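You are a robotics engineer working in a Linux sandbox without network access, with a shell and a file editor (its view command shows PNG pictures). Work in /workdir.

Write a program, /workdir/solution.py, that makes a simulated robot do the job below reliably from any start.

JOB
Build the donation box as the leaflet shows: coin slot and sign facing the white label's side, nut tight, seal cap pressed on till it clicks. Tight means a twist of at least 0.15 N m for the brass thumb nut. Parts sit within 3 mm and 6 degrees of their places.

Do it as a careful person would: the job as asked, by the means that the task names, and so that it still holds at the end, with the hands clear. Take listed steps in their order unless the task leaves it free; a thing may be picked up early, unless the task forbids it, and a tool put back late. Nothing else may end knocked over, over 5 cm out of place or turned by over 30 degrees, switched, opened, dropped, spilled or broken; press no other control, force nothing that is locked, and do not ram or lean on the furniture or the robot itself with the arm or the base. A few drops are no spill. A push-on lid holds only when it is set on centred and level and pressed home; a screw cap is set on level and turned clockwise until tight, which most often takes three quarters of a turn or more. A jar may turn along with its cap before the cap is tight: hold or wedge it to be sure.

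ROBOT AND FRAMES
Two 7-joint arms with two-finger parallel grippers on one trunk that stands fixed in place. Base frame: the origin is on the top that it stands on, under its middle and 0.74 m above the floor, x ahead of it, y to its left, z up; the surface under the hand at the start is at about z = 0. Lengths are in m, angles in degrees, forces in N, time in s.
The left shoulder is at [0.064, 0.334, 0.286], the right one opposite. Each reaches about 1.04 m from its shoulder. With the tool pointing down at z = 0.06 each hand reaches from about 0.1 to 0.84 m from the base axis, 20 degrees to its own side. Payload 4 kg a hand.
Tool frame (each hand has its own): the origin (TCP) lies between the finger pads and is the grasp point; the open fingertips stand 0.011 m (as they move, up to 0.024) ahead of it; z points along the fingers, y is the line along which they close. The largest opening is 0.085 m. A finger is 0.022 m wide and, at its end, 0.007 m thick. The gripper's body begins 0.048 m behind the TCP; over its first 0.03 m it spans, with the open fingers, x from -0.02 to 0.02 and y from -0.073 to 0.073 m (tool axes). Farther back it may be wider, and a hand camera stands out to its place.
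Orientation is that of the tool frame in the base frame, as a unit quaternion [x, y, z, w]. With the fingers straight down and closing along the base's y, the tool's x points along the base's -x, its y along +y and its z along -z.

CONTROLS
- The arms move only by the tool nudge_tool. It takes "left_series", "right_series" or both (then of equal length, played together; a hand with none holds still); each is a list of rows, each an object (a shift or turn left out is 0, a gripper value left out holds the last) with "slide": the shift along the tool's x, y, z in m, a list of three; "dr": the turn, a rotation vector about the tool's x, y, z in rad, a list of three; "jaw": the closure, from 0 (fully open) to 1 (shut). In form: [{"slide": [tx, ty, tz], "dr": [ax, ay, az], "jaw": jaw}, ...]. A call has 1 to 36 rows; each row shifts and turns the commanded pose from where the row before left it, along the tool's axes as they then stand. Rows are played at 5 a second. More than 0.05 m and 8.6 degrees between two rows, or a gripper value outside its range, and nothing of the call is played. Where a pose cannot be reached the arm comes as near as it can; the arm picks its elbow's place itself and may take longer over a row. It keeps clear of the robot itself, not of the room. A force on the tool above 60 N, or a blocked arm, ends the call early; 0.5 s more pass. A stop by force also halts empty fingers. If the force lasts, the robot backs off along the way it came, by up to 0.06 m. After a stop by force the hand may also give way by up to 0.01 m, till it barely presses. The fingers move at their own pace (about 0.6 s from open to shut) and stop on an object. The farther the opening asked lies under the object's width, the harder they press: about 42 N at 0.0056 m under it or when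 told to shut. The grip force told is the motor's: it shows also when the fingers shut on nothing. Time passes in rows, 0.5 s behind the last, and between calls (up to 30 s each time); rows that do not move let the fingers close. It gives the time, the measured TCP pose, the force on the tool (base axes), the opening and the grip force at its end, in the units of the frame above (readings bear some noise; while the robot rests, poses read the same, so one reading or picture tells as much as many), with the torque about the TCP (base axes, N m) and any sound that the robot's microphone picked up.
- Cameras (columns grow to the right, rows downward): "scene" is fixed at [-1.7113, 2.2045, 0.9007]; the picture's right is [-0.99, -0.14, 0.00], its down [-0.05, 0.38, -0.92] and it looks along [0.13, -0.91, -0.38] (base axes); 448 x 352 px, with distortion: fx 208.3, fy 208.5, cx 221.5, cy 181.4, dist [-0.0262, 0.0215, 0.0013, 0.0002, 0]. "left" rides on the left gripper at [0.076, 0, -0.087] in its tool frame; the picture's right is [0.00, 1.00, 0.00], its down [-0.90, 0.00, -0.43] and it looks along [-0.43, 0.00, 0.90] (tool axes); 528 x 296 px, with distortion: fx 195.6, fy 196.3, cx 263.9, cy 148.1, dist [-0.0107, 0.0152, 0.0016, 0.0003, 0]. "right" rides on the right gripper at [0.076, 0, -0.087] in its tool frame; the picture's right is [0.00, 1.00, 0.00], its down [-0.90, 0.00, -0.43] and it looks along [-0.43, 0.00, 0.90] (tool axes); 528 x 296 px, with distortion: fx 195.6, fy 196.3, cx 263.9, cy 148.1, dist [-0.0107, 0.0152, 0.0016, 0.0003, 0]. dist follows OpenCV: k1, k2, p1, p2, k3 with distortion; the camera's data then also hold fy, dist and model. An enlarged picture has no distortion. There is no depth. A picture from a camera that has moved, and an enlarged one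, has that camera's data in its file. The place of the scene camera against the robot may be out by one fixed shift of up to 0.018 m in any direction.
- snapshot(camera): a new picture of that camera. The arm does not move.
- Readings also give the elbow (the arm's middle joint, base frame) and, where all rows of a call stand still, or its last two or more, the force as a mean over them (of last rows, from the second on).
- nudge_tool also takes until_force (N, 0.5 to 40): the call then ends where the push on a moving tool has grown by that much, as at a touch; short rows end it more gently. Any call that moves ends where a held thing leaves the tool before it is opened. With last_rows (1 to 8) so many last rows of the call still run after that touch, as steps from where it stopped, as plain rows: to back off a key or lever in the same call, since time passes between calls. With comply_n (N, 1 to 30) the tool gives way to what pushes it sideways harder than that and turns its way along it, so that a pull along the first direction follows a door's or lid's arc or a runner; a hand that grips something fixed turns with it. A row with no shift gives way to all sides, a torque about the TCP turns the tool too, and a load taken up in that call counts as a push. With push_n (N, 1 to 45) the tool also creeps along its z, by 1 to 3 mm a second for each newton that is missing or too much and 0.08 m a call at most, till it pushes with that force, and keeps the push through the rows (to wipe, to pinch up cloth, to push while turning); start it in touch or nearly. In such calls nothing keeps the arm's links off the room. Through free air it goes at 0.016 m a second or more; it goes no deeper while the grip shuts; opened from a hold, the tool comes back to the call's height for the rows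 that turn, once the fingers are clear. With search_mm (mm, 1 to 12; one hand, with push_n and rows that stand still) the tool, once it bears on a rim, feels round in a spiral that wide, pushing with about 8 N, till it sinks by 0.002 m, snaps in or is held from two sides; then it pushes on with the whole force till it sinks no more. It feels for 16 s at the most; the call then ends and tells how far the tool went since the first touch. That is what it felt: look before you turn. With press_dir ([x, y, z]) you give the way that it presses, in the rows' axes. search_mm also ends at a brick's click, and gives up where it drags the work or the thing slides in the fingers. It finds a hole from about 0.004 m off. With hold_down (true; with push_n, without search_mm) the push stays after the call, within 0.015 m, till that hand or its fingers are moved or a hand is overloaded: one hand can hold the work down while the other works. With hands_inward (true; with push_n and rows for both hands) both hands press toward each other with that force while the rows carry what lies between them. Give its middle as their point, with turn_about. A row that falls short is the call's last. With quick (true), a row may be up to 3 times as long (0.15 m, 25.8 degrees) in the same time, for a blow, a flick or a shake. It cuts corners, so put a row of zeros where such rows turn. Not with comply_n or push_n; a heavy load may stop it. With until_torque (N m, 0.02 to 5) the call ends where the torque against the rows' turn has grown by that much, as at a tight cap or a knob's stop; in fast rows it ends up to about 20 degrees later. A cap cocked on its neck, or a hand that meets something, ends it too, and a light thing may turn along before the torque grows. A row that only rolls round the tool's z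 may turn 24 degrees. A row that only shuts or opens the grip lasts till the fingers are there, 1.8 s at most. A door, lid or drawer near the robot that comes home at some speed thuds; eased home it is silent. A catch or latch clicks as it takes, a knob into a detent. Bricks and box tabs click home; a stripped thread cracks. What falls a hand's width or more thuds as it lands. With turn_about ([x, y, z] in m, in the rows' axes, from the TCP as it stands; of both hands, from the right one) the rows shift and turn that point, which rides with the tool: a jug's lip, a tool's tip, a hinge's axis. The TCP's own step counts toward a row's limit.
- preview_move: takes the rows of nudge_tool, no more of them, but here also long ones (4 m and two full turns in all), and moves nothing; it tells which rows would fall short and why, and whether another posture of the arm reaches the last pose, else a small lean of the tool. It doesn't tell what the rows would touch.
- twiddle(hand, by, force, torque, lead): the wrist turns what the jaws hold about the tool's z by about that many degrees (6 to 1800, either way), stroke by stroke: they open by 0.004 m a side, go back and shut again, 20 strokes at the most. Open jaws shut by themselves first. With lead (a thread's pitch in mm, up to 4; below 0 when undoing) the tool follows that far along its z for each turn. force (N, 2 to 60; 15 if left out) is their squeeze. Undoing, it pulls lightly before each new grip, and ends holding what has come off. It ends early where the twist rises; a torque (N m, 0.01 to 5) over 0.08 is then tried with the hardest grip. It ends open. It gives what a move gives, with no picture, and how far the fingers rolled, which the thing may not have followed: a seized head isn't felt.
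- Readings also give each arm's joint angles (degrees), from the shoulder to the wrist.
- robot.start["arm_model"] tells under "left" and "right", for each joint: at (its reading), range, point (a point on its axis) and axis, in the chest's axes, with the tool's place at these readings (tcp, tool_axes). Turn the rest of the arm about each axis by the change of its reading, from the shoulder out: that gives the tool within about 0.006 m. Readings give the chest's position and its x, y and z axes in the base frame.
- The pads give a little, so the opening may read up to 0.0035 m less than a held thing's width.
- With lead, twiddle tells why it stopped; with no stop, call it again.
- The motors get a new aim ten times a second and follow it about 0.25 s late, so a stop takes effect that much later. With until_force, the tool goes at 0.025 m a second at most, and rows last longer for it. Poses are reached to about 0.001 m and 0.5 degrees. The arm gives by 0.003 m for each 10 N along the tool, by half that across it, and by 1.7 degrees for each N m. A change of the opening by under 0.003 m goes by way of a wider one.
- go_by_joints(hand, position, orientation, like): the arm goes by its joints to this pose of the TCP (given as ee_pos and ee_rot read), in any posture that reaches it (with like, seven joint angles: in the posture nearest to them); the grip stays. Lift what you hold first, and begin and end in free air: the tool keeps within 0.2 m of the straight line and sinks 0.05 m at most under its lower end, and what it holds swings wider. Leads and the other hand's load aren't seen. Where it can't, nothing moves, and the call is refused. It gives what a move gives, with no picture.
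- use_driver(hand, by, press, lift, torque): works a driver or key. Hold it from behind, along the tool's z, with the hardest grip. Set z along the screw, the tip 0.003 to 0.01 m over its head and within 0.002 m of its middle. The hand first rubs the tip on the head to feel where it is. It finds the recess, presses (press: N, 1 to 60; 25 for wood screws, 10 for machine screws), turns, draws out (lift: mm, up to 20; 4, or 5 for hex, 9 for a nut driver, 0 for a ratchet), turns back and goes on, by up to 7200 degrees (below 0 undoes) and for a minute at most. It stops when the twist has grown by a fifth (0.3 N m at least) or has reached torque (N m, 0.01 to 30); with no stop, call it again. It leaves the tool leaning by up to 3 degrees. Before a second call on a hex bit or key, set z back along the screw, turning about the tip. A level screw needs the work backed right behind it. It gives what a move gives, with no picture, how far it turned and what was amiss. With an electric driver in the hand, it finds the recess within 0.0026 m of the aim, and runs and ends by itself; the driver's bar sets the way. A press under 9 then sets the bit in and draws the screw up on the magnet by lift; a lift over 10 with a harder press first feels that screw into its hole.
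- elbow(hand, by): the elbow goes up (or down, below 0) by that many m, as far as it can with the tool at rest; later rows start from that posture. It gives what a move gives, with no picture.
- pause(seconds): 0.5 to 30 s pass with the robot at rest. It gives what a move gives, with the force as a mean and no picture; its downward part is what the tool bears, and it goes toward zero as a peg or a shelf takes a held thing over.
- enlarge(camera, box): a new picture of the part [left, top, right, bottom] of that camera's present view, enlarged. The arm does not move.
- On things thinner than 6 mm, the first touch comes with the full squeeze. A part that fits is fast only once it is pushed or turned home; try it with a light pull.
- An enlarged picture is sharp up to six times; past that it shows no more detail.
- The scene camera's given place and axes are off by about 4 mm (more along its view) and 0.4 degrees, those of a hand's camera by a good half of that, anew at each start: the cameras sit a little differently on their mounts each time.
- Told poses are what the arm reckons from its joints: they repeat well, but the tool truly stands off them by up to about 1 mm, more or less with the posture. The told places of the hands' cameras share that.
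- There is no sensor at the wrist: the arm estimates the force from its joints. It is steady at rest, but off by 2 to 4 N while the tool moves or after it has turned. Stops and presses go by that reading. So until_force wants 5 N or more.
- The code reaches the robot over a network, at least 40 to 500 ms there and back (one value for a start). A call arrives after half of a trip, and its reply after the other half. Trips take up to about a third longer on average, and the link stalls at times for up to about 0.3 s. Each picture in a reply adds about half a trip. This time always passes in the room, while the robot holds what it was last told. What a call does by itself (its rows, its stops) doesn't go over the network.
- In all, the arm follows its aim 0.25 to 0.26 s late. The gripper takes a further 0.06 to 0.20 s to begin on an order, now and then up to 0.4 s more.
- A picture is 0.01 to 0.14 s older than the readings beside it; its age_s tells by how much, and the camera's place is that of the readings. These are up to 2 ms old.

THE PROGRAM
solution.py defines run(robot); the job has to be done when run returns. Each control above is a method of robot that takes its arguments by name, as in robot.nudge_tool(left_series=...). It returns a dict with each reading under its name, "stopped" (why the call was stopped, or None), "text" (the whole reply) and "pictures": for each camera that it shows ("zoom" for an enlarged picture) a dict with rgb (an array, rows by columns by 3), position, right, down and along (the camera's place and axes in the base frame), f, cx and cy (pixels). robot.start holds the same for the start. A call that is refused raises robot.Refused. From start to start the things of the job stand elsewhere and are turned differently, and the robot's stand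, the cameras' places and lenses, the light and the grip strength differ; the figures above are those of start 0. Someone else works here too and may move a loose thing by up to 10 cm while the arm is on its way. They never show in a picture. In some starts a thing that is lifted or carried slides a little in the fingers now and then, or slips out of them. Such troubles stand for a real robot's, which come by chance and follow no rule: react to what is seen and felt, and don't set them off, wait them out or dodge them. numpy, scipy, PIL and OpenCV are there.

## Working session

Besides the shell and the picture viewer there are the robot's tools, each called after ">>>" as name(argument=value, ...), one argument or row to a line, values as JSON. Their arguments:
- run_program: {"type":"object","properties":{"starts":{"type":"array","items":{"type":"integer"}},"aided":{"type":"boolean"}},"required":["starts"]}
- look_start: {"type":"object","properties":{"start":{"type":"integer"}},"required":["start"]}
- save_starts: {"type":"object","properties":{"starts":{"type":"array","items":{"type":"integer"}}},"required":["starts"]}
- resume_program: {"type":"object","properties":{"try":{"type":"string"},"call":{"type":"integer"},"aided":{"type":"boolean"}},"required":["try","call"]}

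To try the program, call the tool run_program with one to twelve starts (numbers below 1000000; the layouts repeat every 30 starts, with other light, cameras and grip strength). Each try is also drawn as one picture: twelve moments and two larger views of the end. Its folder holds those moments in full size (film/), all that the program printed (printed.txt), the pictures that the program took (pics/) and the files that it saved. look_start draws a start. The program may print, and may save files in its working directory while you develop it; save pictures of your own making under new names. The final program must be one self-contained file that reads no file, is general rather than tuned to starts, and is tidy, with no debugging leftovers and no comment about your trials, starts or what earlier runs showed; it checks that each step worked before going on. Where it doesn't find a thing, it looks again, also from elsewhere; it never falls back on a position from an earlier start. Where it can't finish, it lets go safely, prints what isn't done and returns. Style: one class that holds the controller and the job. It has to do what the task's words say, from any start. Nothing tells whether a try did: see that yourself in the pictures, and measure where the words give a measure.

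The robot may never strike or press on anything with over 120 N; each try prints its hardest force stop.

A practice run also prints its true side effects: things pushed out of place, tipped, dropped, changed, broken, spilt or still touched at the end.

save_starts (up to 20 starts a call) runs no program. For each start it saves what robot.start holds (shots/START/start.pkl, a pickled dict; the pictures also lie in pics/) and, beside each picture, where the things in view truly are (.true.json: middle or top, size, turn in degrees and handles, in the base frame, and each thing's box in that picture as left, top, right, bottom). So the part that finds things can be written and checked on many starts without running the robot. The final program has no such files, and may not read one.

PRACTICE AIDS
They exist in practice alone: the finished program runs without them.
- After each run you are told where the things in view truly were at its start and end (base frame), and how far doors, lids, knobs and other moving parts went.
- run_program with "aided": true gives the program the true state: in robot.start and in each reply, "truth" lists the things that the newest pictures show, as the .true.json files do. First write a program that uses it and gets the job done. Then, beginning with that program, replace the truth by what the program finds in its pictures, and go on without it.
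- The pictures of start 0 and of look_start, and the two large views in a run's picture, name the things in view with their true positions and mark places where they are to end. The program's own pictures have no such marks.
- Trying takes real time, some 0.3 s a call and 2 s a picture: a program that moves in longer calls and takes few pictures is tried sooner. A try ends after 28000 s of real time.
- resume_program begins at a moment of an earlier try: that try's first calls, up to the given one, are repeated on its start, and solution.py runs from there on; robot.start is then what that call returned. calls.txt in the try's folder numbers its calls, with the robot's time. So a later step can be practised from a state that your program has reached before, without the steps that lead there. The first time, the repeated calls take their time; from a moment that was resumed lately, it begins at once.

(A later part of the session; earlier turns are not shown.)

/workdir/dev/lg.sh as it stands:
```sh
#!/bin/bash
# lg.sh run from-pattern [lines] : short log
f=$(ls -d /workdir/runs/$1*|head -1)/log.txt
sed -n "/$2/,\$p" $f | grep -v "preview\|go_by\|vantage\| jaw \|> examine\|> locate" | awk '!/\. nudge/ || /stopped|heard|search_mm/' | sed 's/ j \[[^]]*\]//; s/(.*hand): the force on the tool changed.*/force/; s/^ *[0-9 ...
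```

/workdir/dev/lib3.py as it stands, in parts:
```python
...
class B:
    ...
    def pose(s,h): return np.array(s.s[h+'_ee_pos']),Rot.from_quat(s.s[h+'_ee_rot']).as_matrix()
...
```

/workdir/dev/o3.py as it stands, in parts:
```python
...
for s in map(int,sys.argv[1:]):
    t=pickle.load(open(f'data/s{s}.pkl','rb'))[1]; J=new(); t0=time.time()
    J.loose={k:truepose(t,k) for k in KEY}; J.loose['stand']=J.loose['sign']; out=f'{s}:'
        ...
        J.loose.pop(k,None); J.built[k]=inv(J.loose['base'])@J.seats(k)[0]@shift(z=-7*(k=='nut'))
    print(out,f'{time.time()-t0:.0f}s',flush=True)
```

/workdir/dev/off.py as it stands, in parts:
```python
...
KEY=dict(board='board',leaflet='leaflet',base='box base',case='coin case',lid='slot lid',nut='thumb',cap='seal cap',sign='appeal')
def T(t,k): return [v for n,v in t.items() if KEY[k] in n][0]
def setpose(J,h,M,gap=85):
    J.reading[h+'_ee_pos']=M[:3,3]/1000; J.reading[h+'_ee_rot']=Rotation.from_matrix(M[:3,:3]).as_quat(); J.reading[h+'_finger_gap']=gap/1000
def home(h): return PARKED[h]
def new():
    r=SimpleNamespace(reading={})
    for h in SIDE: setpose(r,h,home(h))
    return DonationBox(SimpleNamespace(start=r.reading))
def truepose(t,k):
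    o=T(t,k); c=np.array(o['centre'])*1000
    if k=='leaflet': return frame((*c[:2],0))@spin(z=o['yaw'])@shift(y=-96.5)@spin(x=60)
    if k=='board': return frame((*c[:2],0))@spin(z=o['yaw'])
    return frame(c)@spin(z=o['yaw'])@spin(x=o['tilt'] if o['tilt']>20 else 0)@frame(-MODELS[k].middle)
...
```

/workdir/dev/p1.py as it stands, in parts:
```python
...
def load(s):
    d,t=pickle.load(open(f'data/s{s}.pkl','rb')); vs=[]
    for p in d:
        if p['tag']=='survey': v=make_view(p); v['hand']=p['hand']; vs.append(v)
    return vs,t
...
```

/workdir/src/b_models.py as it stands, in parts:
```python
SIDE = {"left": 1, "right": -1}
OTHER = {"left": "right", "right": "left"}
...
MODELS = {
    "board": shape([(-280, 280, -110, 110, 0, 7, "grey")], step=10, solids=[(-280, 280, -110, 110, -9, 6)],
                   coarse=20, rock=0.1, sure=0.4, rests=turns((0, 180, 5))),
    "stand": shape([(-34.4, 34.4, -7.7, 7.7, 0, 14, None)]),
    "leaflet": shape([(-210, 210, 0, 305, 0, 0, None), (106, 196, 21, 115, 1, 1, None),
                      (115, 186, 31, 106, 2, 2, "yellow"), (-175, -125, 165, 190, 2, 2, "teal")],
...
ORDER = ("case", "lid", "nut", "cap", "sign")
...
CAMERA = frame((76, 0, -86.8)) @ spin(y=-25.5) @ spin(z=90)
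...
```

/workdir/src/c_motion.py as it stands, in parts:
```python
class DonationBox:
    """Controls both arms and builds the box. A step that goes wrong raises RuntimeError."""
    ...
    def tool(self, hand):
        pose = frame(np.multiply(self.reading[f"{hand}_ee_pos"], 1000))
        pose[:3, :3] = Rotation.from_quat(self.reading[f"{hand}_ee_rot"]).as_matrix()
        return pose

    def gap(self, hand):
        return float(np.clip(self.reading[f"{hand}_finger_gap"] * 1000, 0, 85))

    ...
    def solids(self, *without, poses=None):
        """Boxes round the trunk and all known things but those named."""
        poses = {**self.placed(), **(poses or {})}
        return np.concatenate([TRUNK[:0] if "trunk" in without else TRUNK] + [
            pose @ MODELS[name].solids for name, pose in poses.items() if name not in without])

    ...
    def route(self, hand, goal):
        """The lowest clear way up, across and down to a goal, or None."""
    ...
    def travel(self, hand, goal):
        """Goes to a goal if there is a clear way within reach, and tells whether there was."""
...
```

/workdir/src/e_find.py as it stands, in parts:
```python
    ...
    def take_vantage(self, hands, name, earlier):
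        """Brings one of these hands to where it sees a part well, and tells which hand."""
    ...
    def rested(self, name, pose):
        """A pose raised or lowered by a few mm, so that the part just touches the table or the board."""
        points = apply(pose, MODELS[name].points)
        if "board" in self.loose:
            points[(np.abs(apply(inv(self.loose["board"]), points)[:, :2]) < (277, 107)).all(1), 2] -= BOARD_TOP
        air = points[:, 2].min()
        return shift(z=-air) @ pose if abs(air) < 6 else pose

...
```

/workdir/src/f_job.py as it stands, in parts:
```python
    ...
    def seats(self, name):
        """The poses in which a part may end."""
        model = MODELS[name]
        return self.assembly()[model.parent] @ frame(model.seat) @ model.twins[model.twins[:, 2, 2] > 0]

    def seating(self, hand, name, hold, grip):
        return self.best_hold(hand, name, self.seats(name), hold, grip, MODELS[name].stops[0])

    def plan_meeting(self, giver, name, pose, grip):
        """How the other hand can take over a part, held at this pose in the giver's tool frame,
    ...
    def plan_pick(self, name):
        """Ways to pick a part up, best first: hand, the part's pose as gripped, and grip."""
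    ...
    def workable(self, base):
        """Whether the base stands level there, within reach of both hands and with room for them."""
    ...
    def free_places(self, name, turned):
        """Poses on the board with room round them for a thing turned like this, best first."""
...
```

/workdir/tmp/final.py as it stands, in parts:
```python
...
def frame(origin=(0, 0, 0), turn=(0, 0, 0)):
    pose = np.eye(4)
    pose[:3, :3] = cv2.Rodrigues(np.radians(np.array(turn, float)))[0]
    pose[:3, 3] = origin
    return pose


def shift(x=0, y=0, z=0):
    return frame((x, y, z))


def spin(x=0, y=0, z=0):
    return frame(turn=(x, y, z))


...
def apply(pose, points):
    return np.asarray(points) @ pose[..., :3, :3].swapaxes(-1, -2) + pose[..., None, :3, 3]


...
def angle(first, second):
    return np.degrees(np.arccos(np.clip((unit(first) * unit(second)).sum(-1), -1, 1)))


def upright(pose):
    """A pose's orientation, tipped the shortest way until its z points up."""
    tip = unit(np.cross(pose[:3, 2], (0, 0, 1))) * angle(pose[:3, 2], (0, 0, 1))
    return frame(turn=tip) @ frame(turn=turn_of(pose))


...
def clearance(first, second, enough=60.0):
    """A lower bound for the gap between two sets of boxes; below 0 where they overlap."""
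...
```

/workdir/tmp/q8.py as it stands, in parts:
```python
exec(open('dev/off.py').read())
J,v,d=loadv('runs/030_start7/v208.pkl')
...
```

```bash
cd /workdir && cat > dev/o5.py <<'EOF'
exec(open('dev/off.py').read())
def put(J,h,M,gap=85): setpose(J,h,M,gap); J.aim[h]=M
def trav(self,h,goal):
    if self.route(h,goal) is None: return False
    put(self,h,goal,self.gap(h)); return True
DonationBox.travel=trav
def chain(J,k):
    keep=dict(J.loose)
    try:
        for h in SIDE: put(J,h,home(h))
        for h,p,g in J.plan_pick(k):
            put(J,h,home(h),g.opening)
            if J.travel(h,p@g.pose@shift(z=-g.back)): break
            put(J,h,home(h))
        else: return 'NOPICK'
        put(J,h,shift(z=20)@p@g.pose,g.width); del J.loose[k]; J.held=SimpleNamespace(hand=h,name=k,grip=g,pose=inv(g.pose)); out='ok'
        if np.isinf(J.seating(h,k,g.pose,g)[0]):
            m=J.plan_meeting(h,k,inv(g.pose),g); out='meet'
            if m is None: return 'NOMEET'
            if not J.travel(h,m[0]): return 'NOROUTE-giver'
            g=m[2]; o=OTHER[h]; put(J,o,home(o),g.opening)
            if not J.travel(o,m[0]@m[1]@g.pose@shift(z=-g.back)): return 'NOROUTE-taker'
            put(J,o,m[0]@m[1]@g.pose,g.width); put(J,h,home(h)); h=o; J.held=SimpleNamespace(hand=h,name=k,grip=g,pose=inv(g.pose))
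        seat=J.seating(h,k,g.pose,g)[1]
        if not J.travel(h,seat@shift(z=MODELS[k].stops[0])@g.pose): return 'NOROUTE-seat'
        try: J.take_vantage([OTHER[h]],k,[(J.tool(h)@CAMERA)[:3,3]])
        except RuntimeError: return 'NOVANTAGE'
        return out
    finally: J.held=None; J.loose=keep
rng=np.random.default_rng(int(sys.argv[2])); drop=sys.argv[1]=='drop'
for s in map(int,sys.argv[3:]):
    t=pickle.load(open(f'data/s{s}.pkl','rb'))[1]; J=new(); t0=time.time()
    J.loose={k:truepose(t,k) for k in KEY}; J.loose['stand']=J.loose['sign']; out=f'{s}:'
    if not J.workable(J.loose['base']) or T(t,'base')['tilt']>1:
        fp=J.free_places('base',upright(J.loose['base'])); out+=' moved' if fp else ' NOPLACE'
        if fp: J.loose['base']=fp[0]
    for k in ORDER:
        m=MODELS[k]
        if drop:
            old=J.loose.pop(k)
            while 1:
                R=spin(z=rng.uniform(0,360))@spin(x=rng.choice(dict(case=[90],lid=[0,180],nut=[70,90,90,180],cap=[90,90,180],sign=[90,-90])[k]))
                p=frame((*J.loose['base'][:2,3]+rng.uniform(-200,200,2),0))@R@frame(-m.middle); p[2,3]-=apply(p,m.points)[:,2].min()-3.5; p=J.rested(k,p)
                if clearance(p@m.solids,J.solids('board'),5)>2 and p[0,3]>80: break
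            J.loose[k]=p
        r=chain(J,k); out+=f' {k}:{r}'
        if r.startswith('NO'): out+=f"(t{angle(J.loose[k][:3,2],(0,0,1)):.0f} at{J.loose[k][:2,3].round()} rel{(inv(J.loose['base'])@J.loose[k])[:2,3].round()})"
        J.loose.pop(k,None); J.built[k]=inv(J.loose['base'])@J.seats(k)[0]@shift(z=-7*(k=='nut'))
    print(out,f'{time.time()-t0:.0f}s',flush=True)
EOF
(timeout 500 python3 dev/o5.py true 0 $(seq 0 2 29) > tmp/t0.txt 2>&1 &  timeout 500 python3 dev/o5.py true 0 $(seq 1 2 29) > tmp/t1.txt 2>&1; wait); sort -n tmp/t0.txt tmp/t1.txt | sed 's/ [a-z]*:ok//g' | tr '\n' ';'
```

```text
0: moved 6s;1: moved 5s;2: moved 9s;3: 8s;4: moved 8s;5: nut:meet 10s;6: 5s;7: moved 5s;8: moved 6s;9: moved 6s;10: 5s;11: moved nut:meet 9s;12: moved 5s;13: 5s;14: moved nut:meet 9s;15: moved 5s;16: nut:meet 9s;17: moved 6s;18: 6s;19: moved nut:meet 8s;20: 8s;21: 6s;22: 7s;23: moved 7s;24: moved 6s;25: nut:meet 9s;26: moved 6s;27: moved 7s;28: nut:meet 8s;29: moved 5s;
```

```bash
cd /workdir && (nohup nice -n 19 sh -c 'for seed in 1 2; do timeout 700 python3 dev/o5.py drop $seed 0 3 7 11 13 16 18 20 22 24 27 29; done' > tmp/drop.txt 2>&1 &) ; echo started
```

```text
started
```

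>>> run_program(
  starts=[24,7,11,14,25],
  aided=true,
)

```text
start 24: the program ran to its end; ended at 1713 s after 557 calls; force stops 0; side effects: none; picture: runs/031_start24/film.png
truly, at the start (base frame, m): donation box base middle [0.177, -0.065, 0.093], turned 73.0 degrees; clear coin case middle [0.355, 0.092, 0.062], turned -84.0 degrees; coin slot lid middle [0.273, -0.262, 0.02], turned -29.0 degrees; appeal sign middle [0.385, -0.24, 0.055], turned -90.0 degrees; brass thumb nut middle [0.245, 0.06, 0.02], turned -101.0 degrees; donation box leaflet middle [0.599, 0.177, 0.133], turned -88.0 degrees; grey work board middle [0.335, -0.04, 0.011], turned -90.0 degrees; book middle [0.902, -0.422, 0.126], turned -87.0 degrees; book middle [0.896, -0.421, 0.102], turned -92.0 degrees; book middle [0.901, -0.424, 0.075], turned -90.0 degrees
truly, at the end (base frame, m): donation box base middle [0.321, -0.072, 0.096], turned 67.0 degrees; clear coin case middle [0.321, -0.072, 0.086], turned -113.0 degrees; coin slot lid middle [0.321, -0.072, 0.147], turned 66.0 degrees; appeal sign middle [0.307, -0.126, 0.051], turned 70.0 degrees; brass thumb nut middle [0.321, -0.072, 0.16], turned -122.0 degrees; red seal cap middle [0.321, -0.072, 0.184], turned -102.0 degrees; donation box leaflet middle [0.599, 0.177, 0.133], turned -88.0 degrees; grey work board middle [0.335, -0.04, 0.011], turned -90.0 degrees
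Setback: the base is not where it was.
Setback: the sign has left the fingers.
Setback: there is no way to grip the sign.
Setback: there is no way to grip the sign.
Setback: there is no way to grip the sign.
Setback: there is no way to grip the sign.
Setback: there is no way to grip the sign.
Setback: there is no way to grip the sign.
 if not self.follow(hand, path):
           ~~~~~~~~~~~^^^^^^^^^^^^
  File "solution.py", line 468, in follow
    stopped = self.play(hand, self.rows(hand, poses), **options)
  File "solution.py", line 448, in play
    stopped = self.call("nudge_tool", **{f"{hand}_series": rows[:36]}, **options)["stopped"]
              ~~~~~~~~~^^^^^^^^^^^^^^^^^^^^^^^^^^^^^^^^^^^^^^^^^^^^^^^^^^^^^^^^^^
  File "solution.py", line 1499, in g
    if after: after(self,r,*a,**k)
              ~~~~~^^^^^^^^^^^^^^^
  File "solution.py", line 1504, in _call
    if r.get('clock',0)>1700: raise SystemError('dev time limit')
                              ^^^^^^^^^^^^^^^^^^^^^^^^^^^^^^^^^^^
SystemError: dev time limit

start 7: the program ran to its end; ended at 928 s after 405 calls; force stops 0; side effects: none; picture: runs/031_start7/film.png
truly, at the start (base frame, m): donation box base middle [0.136, -0.159, 0.093], turned 95.0 degrees; clear coin case middle [0.309, 0.044, 0.062], turned -84.0 degrees; coin slot lid middle [0.26, -0.352, 0.02], turned 17.0 degrees; appeal sign middle [0.341, -0.288, 0.055], turned -90.0 degrees; donation box leaflet middle [0.567, 0.169, 0.133], turned -93.0 degrees; grey work board middle [0.29, -0.088, 0.011], turned -90.0 degrees; sponge middle [0.76, -0.15, 0.076]
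truly, at the end (base frame, m): donation box base middle [0.32, -0.121, 0.096], turned 96.0 degrees; clear coin case middle [0.32, -0.122, 0.086], turned -84.0 degrees; coin slot lid middle [0.32, -0.122, 0.147], turned 95.0 degrees; appeal sign middle [0.287, -0.124, 0.195], turned 96.0 degrees; brass thumb nut middle [0.32, -0.121, 0.16], turned -96.0 degrees; red seal cap middle [0.32, -0.121, 0.184], turned -157.0 degrees
Setback: the nut has left the fingers.
The donation box is built.

start 11: the program ran to its end; ended at 847 s after 354 calls; force stops 0; side effects: none; picture: runs/031_start11/film.png
truly, at the start (base frame, m): donation box base middle [0.522, 0.168, 0.093], turned -17.0 degrees; clear coin case middle [0.642, -0.005, 0.062], turned -174.0 degrees; coin slot lid middle [0.268, -0.108, 0.018], turned -178.0 degrees; appeal sign middle [0.31, -0.035, 0.055], turned 180.0 degrees; brass thumb nut middle [0.766, 0.191, 0.013], turned -21.0 degrees; red seal cap middle [0.494, -0.166, 0.009], turned -18.0 degrees; grey work board middle [0.51, 0.015, 0.011], turned 180.0 degrees
truly, at the end (base frame, m): donation box base middle [0.478, 0.031, 0.096], turned -17.0 degrees; clear coin case middle [0.478, 0.031, 0.086], turned -107.0 degrees; coin slot lid middle [0.478, 0.031, 0.147], turned -17.0 degrees; appeal sign middle [0.487, 0.062, 0.195], turned -17.0 degrees; brass thumb nut middle [0.478, 0.031, 0.16], turned -34.0 degrees; red seal cap middle [0.478, 0.031, 0.184], turned 41.0 degrees; candlestick middle [0.3, -0.56, 0.138], turned 90.0 degrees; book middle [0.128, -0.552, 0.126], turned -177.0 degrees; china owl middle [0.27, -0.69, 0.114], turned 90.0 degrees; book middle [0.129, -0.546, 0.102], turned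 178.0 degrees; battery middle [0.46, -0.538, 0.085], turned 157.0 degrees; sponge middle [0.45, -0.46, 0.076]; battery middle [0.46, -0.574, 0.085], turned 121.0 degrees; battery middle [0.46, -0.61, 0.085], turned 109.0 degrees; battery middle [0.5, -0.538, 0.085], turned 133.0 degrees; battery middle [0.5, -0.574, 0.085], turned 124.0 degrees
truly, parts that move: battery tester contact slider slides from 0 (shut) to 13 (open) mm: -0 at the start, -0 to -0 on the way, -0 at the end
The donation box is built.

start 14: the program ran to its end; ended at 280 s after 153 calls; force stops 0; side effects: none; picture: runs/031_start14/film.png
truly, at the start (base frame, m): donation box base middle [0.171, -0.098, 0.093], turned -47.0 degrees; clear coin case middle [0.355, 0.042, 0.062], turned -84.0 degrees; coin slot lid middle [0.204, -0.25, 0.018], turned -78.0 degrees; appeal sign middle [0.385, -0.29, 0.055], turned -90.0 degrees; donation box leaflet middle [0.589, 0.068, 0.133], turned -81.0 degrees; grey work board middle [0.335, -0.09, 0.011], turned -90.0 degrees
truly, at the end (base frame, m): donation box base middle [0.205, -0.164, 0.093], turned 8.0 degrees; clear coin case middle [0.355, 0.042, 0.062], turned -84.0 degrees; coin slot lid middle [0.212, -0.29, 0.019], turned -45.0 degrees; appeal sign middle [0.385, -0.29, 0.055], turned -90.0 degrees; brass thumb nut middle [0.171, 0.087, 0.013], turned -107.0 degrees; red seal cap middle [0.214, 0.175, 0.012], turned -137.0 degrees
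Setback: the base has left the fingers.
Stopping: the base is nowhere to be seen.
Not done: the base is not set up; the case is not fitted; the lid is not fitted; the nut is not fitted; the nut is not tight; the cap is not fitted; the sign is not fitted.

start 25: the program ran to its end; ended at 880 s after 395 calls; force stops 0; side effects: none; picture: runs/031_start25/film.png
truly, at the start (base frame, m): donation box base middle [0.3, -0.09, 0.096], turned -90.0 degrees; clear coin case middle [0.181, 0.144, 0.055], turned -91.0 degrees; coin slot lid middle [0.201, -0.227, 0.017], turned 178.0 degrees; appeal sign middle [0.385, -0.29, 0.055], turned -90.0 degrees; red seal cap middle [0.345, 0.145, 0.016], turned 180.0 degrees; donation box leaflet middle [0.607, 0.126, 0.133], turned -84.0 degrees; grey work board middle [0.335, -0.09, 0.011], turned -90.0 degrees
truly, at the end (base frame, m): donation box base middle [0.3, -0.09, 0.096], turned -90.0 degrees; clear coin case middle [0.3, -0.09, 0.086], turned -90.0 degrees; coin slot lid middle [0.3, -0.089, 0.147], turned -90.0 degrees; appeal sign middle [0.333, -0.09, 0.195], turned -90.0 degrees; brass thumb nut middle [0.3, -0.09, 0.16], turned -128.0 degrees; red seal cap middle [0.3, -0.09, 0.184], turned -155.0 degrees
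Setback: the nut has left the fingers.
The donation box is built.
```

```bash
cd /workdir; W=190 dev/lg.sh 031_start14 "> place_base" 36; grep " jaw \|left the tool" runs/031_start14/log.txt | head -5 | cut -c1-200; sed 's/ [a-z]*:ok//g' tmp/drop.txt
```

```text
#44 > place_base
#50 search base 2 36 e0.68 c0.98 m0.18 s2.0 =1.22 at[171,-98,91] t3.3 ERR[-0.3,0.1,-2.2] y0.4 t0.3 | 1.16(90) 1.15(180) 0.97(90) 0.76(42) 0.76(132) 2s
#50 > pick base
#55 approach left True lean 3.0 grip [0,0,150] [-0,-0,-1]
#55 > close_in left base
#56 rate base e0.82 c0.98 m0.00 s1.0 =1.31 at[170,-101,93] t3.3 ERR[-1.2,-2.6,0.1] y0.7 t0.3
#60 > put_down
#62 . nudge l 13 [334.7,-133,205.6] F [1,0,-0] stopped in row 12 (left hand): the held thing left the tool; the commanded pose is now the measured one
#63 !! put_down the base has left the fingers
#63 > regain 1
#66 > place_base
#75 search base 3 36 e0.69 c0.94 m0.44 s2.5 =1.29 at[204,-164,92] t4.6 ERR[-1.3,0.5,-1.1] y0.5 t-0.4 | 1.14(180) 1.14(90) 0.94(90) 0.75(139) 0.75(132) 3s
#81 search base 2 36 e0.69 c0.96 m0.39 s1.8 =1.29 at[206,-164,93] t4.7 ERR[0.5,-0.3,-0.3] y0.2 t-0.3 | 1.16(90) 1.15(180) 1.04(90) 0.73(139) 0.70(49) 2s
#81 > survey
#121 search base 12 36 e0.69 c0.94 m0.39 s9.0 =1.28 at[204,-164,92] t4.4 ERR[-0.7,0.2,-0.8] y0.6 t-0.6 | 1.16(90) 1.00(180) 0.97(90) 0.77(38) 0.76(128) 7s
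#121 > survey
#153 search base 10 36 e0.69 c0.97 m0.36 s4.5 =1.29 at[206,-165,94] t4.6 ERR[1,-0.8,1.5] y0.4 t-0.4 | 1.17(90) 1.01(180) 0.94(90) 0.81(131) 0.79(38) 4s
#153 !! locate the base is nowhere to be seen
#153 > finish
TRUE donation box base [0.205,-0.164,0.093] 8.0 5 [0,0.187]
TRUE clear coin case [0.355,0.042,0.062] -84.0 0 [0.007,0.117]
TRUE coin slot lid [0.212,-0.29,0.019] -45.0 7 [-0.001,0.039]
TRUE appeal sign [0.385,-0.29,0.055] -90.0 0 [0.007,0.103]
TRUE brass thumb nut [0.171,0.087,0.013] -107.0 180 [0,0.026]
TRUE red seal cap [0.214,0.175,0.012] -137.0 27 [-0.002,0.025]
 118.4 #53     . jaw l 39.5 0.0
 131.4 #59     . jaw l 8.1 37.7
 136.4 #62    . nudge l 13  [334.7, -133.0, 205.6] F [1.0, 0.0, -0.0] j [30, 48, -60, 74, 41, 79, -12] stopped in row 12 (left hand): the held thing left the tool; the commanded pose is now the measur
 137.7 #63    . jaw l 40.0 0.0
 141.1 #65   . jaw l 85.0 0.0
0: moved nut:NOPICK(t90 at[ 344. -276.] rel[ -49. -132.]) sign:meet 5s
3: case:NOPICK(t90 at[281. -40.] rel[-0. 81.]) lid:meet nut:meet cap:meet sign:meet 8s
7: moved case:NOPICK(t90 at[ 399. -280.] rel[-168.  -65.]) cap:NOPICK(t180 at[ 225. -150.] rel[-23.  97.]) sign:meet 4s
11: moved lid:meet nut:NOPICK(t70 at[297. -67.] rel[-146. -147.]) cap:NOMEET(t90 at[575. -32.] rel[109. -31.]) sign:meet 6s
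13: case:meet nut:meet cap:meet sign:meet 12s
16: lid:meet nut:meet cap:NOMEET(t180 at[ 672. -144.] rel[-162.  193.]) sign:meet 13s
18: nut:meet sign:meet 7s
20: lid:meet cap:meet sign:NOPICK(t90 at[ 104. -159.] rel[ 152. -169.]) 7s
22: sign:meet 5s
24: moved nut:meet sign:meet 8s
27: moved case:meet sign:meet 9s
29: moved case:meet sign:meet 9s
0: moved nut:meet cap:meet sign:meet 11s
3: case:meet sign:meet 13s
7: moved lid:meet sign:NOPICK(t90 at[ 167. -343.] rel[-211.  172.]) 5s
11: moved lid:meet cap:meet sign:NOPICK(t90 at[492. 117.] rel[-14.  87.]) 19s
13: lid:meet nut:meet sign:meet 9s
16: nut:meet sign:meet 11s
18: case:NOPICK(t90 at[ 534. -258.] rel[168. 233.]) lid:meet nut:meet cap:NOMEET(t90 at[ 389. -177.] rel[87. 89.]) sign:meet 9s
20: cap:meet sign:meet 9s
22: nut:meet sign:meet 8s
24: moved case:meet sign:meet 21s
27: moved lid:meet cap:NOMEET(t180 at[247. 156.] rel[169. -95.]) sign:meet 34s
29: moved lid:meet nut:meet cap:meet sign:meet 89s
```

```bash
cd /workdir && W=190 dev/lg.sh 031_start24 "> add sign" 34; for s in 7 25 24 14; do grep -B3 "has left" runs/031_start$s/log.txt | grep "left the tool" | sed 's/ j \[[^]]*\]//' | cut -c1-110; done
```

```text
#336 > add sign
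#343 search sign 2 108 e0.68 c0.89 m0.37 s1.8 =1.24 at[384,-241,55] t0.3 ERR[-1,-0.9,0.3] y0.0 t0.3 | 1.18(180) 0.83(172) 0.70(132) 0.70(143) 0.63(143) 1s
#343 > pick sign
#347 approach right True lean 0.0 grip [0,0,96] [0,-0,-1]
#347 > close_in right sign
#348 rate sign e0.91 c0.70 m0.00 s1.0 =1.26 at[385,-241,55] t0.2 ERR[-0.1,-0.5,0.1] y-0.0 t0.2
#354 > insert
#356 . nudge r 29 [340.8,-155.9,256.6] F [-1,-1,-3] heard: thud stopped in row 14 (right hand): the held thing left the tool; the commanded pose is now the measured one
#357 !! insert the sign has left the fingers
#357 > regain 1
#366 rate base+case+lid+nut+cap e0.59 c0.92 m0.42 s1.2 =1.18 at[321,-71,97] t0.0 ERR[-0.2,0.7,0.7] y-0.5 t0.0
#368 > add sign
#377 search sign 3 108 e0.51 c1.00 m0.00 s2.1 =1.01 at[492,-7,2] t89.3 ERR[184.7,119.3,-48.8] y-160.3 t-0.7 | 0.83(72) 0.80(344) 0.79(359) 0.78(140) 0.76(188) 6s
#383 search sign 2 108 e0.46 c1.00 m0.00 s1.4 =0.96 at[493,-9,3] t93.9 ERR[185.7,116.6,-48] y-160.3 t3.9 | 0.85(180) 0.81(180) 0.78(90) 0.75(90) 0.72(90) 1s
#383 search sign 2 2000 e0.51 c1.00 m0.00 s1.6 =1.01 at[490,19,9] t87.5 ERR[183.2,144.8,-42] y-159.9 t-2.5 | 0.96(30) 0.90(122) 0.84(180) 0.84(41) 0.82(63) 4s
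#387 search sign 3 108 e0.45 c1.00 m0.00 s1.6 =0.95 at[492,-5,2] t88.3 ERR[185.5,121.4,-49.3] y-160.2 t-1.7 | 0.94(48) 0.86(180) 0.83(180) 0.75(90) 0.74(90) 1s
#387 search sign 3 2000 e0.49 c1.00 m0.00 s2.3 =0.98 at[491,27,8] t89.3 ERR[183.6,153.3,-42.6] y-159.9 t-0.7 | 0.96(36) 0.86(180) 0.82(180) 0.70(172) 0.64(101) 6s
#390 search sign 4 108 e0.45 c1.00 m0.00 s2.4 =0.95 at[492,44,4] t90.7 ERR[185.3,169.6,-46.6] y-160.1 t0.7 | 0.95(49) 0.84(180) 0.82(180) 0.74(90) 0.73(90) 2s
#390 search sign 4 2000 e0.48 c1.00 m0.00 s2.5 =0.98 at[491,10,6] t89.5 ERR[184.4,135.6,-44.7] y-160.1 t-0.5 | 0.97(42) 0.72(129) 0.80(31) 0.79(179) 0.66(96) 7s
#393 search sign 5 108 e0.43 c1.00 m0.00 s2.8 =0.93 at[493,44,3] t89.8 ERR[185.6,169.6,-48] y-160.1 t-0.2 | 0.93(49) 0.84(180) 0.74(90) 0.73(90) 0.71(90) 2s
#393 search sign 5 2000 e0.45 c1.00 m0.00 s2.9 =0.94 at[492,3,6] t90.7 ERR[184.7,128.8,-45] y-160.1 t0.7 | 0.93(40) 0.89(109) 0.84(180) 0.78(180) 0.77(28) 10s
#393 > pick sign
#393 !! pick there is no way to grip the sign
#393 > regain 2
#397 > place_base
#403 search base 2 36 e0.58 c0.92 m0.43 s1.2 =1.17 at[321,-71,96] t0.1 ERR[-0.3,1,0.4] y-0.6 t0.1 | 0.87(180) 0.70(90) 0.68(90) 0.59(31) 0.22(54) 4s
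#403 search base 2 2000 e0.58 c0.92 m0.43 s1.2 =1.17 at[321,-71,97] t0.1 ERR[-0.4,1.1,0.7] y-0.6 t0.1 | 0.59(80) 0.37(112) 0.37(173) 0.34(124) 0.32(86) 6s
#405 > add sign
#411 search sign 2 108 e0.48 c1.00 m0.00 s1.2 =0.98 at[493,33,4] t97.4 ERR[185.5,159.3,-46.9] y-160.1 t7.4 | 0.96(37) 0.85(180) 0.82(180) 0.76(90) 0.74(92) 1s
#411 search sign 2 2000 e0.47 c1.00 m0.00 s1.5 =0.97 at[492,2,6] t96.5 ERR[185.2,128.1,-45.1] y-160.1 t6.5 | 0.90(102) 0.87(33) 0.86(180) 0.84(179) 0.83(40) 4s
#415 search sign 3 108 e0.45 c1.00 m0.00 s1.8 =0.95 at[493,49,5] t95.3 ERR[185.9,174.8,-46.2] y-160.2 t5.3 | 0.92(45) 0.82(180) 0.82(180) 0.72(92) 0.71(90) 1s
#415 search sign 3 2000 e0.47 c1.00 m0.00 s2.3 =0.97 at[491,8,9] t90.8 ERR[184.4,134.1,-42.3] y-160.4 t0.8 | 0.96(36) 0.84(23) 0.77(37) 0.74(39) 0.72(175) 5s
#418 search sign 4 108 e0.43 c1.00 m0.00 s2.6 =0.93 at[492,-3,1] t86.5 ERR[185.4,123.2,-50.3] y-160.1 t-3.5 | 0.93(43) 0.81(180) 0.75(90) 0.72(90) 0.56(180) 2s
#418 search sign 4 2000 e0.46 c1.00 m0.00 s2.9 =0.96 at[490,42,7] t88.7 ERR[183.3,167.7,-43.7] y-159.9 t-1.3 | 0.92(45) 0.85(34) 0.84(180) 0.80(64) 0.73(57) 7s
 344.4 #178   . nudge r 19  [249.8, -36.2, 173.8] F [1.0, 0.0, -1.0] stopped in row 10 (right hand): the held 
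 326.0 #172   . nudge l 30  [404.9, 10.2, 199.8] F [1.0, 1.0, -1.0] heard: thud stopped in row 12 (left hand):
 958.5 #356   . nudge r 29  [340.8, -155.9, 256.6] F [-1.0, -1.0, -3.0] heard: thud stopped in row 14 (right h
 136.4 #62    . nudge l 13  [334.7, -133.0, 205.6] F [1.0, 0.0, -0.0] stopped in row 12 (left hand): the held 
```

```bash
cd /workdir; wc -l src/*; cat dev/mk.sh; cat dev/ed.py; cat dev/lg.sh; ls; ls runs 2>/dev/null | tail
```

```text
  258 src/a_geometry.py
  103 src/b_models.py
  202 src/c_motion.py
  353 src/d_vision.py
  182 src/e_find.py
  375 src/f_job.py
 1473 total
#!/bin/bash
cd /workdir; cat src/?_*.py > tmp/final.py
if [ "$1" = final ]; then cp tmp/final.py solution.py; else cat tmp/final.py dev/hook.py > solution.py; fi
python3 -c "import ast;ast.parse(open('solution.py').read())"
def ed(p,*pairs):
    import glob
    p=glob.glob(f'/workdir/src/{p}_*.py')[0] if len(p)==1 else p; s=open(p).read()
    for a,b in zip(pairs[::2],pairs[1::2]):
        assert s.count(a)==1,(s.count(a),a[:80]); s=s.replace(a,b)
    open(p,'w').write(s)
def sub(p,name,new):
    import glob,re
    p=glob.glob(f'/workdir/src/{p}_*.py')[0]; s=open(p).read()
    m=re.search(r'^( *)(@staticmethod\n *)?def '+name+r'\(.*?(?=^\1(def |@|# [A-Z]|class )|^def |^[A-Z]|\Z)',s,re.S|re.M); assert m,name
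    tail=s[m.start():m.end()]; gap=tail[len(tail.rstrip('\n')):]
    open(p,'w').write(s[:m.start()]+(new.strip('\n')+gap if new.strip() else '')+s[m.end():])
#!/bin/bash
# lg.sh run from-pattern [lines] : short log
f=$(ls -d /workdir/runs/$1*|head -1)/log.txt
sed -n "/$2/,\$p" $f | grep -v "preview\|go_by\|vantage\| jaw \|> examine\|> locate" | awk '!/\. nudge/ || /stopped|heard|search_mm/' | sed 's/ j \[[^]]*\]//; s/(.*hand): the force on the tool changed.*/force/; s/^ *[0-9.]* //; s/\.0\([],]\)/\1/g; s/, /,/g; s/  */ /g' | cut -c1-${W:-170} | head -${3:-60}
data
dev
pics
runs
shots
solution.py
src
start0
tmp
030_start11
030_start13
030_start24
030_start29
030_start7
031_start11
031_start14
031_start24
031_start25
031_start7
```

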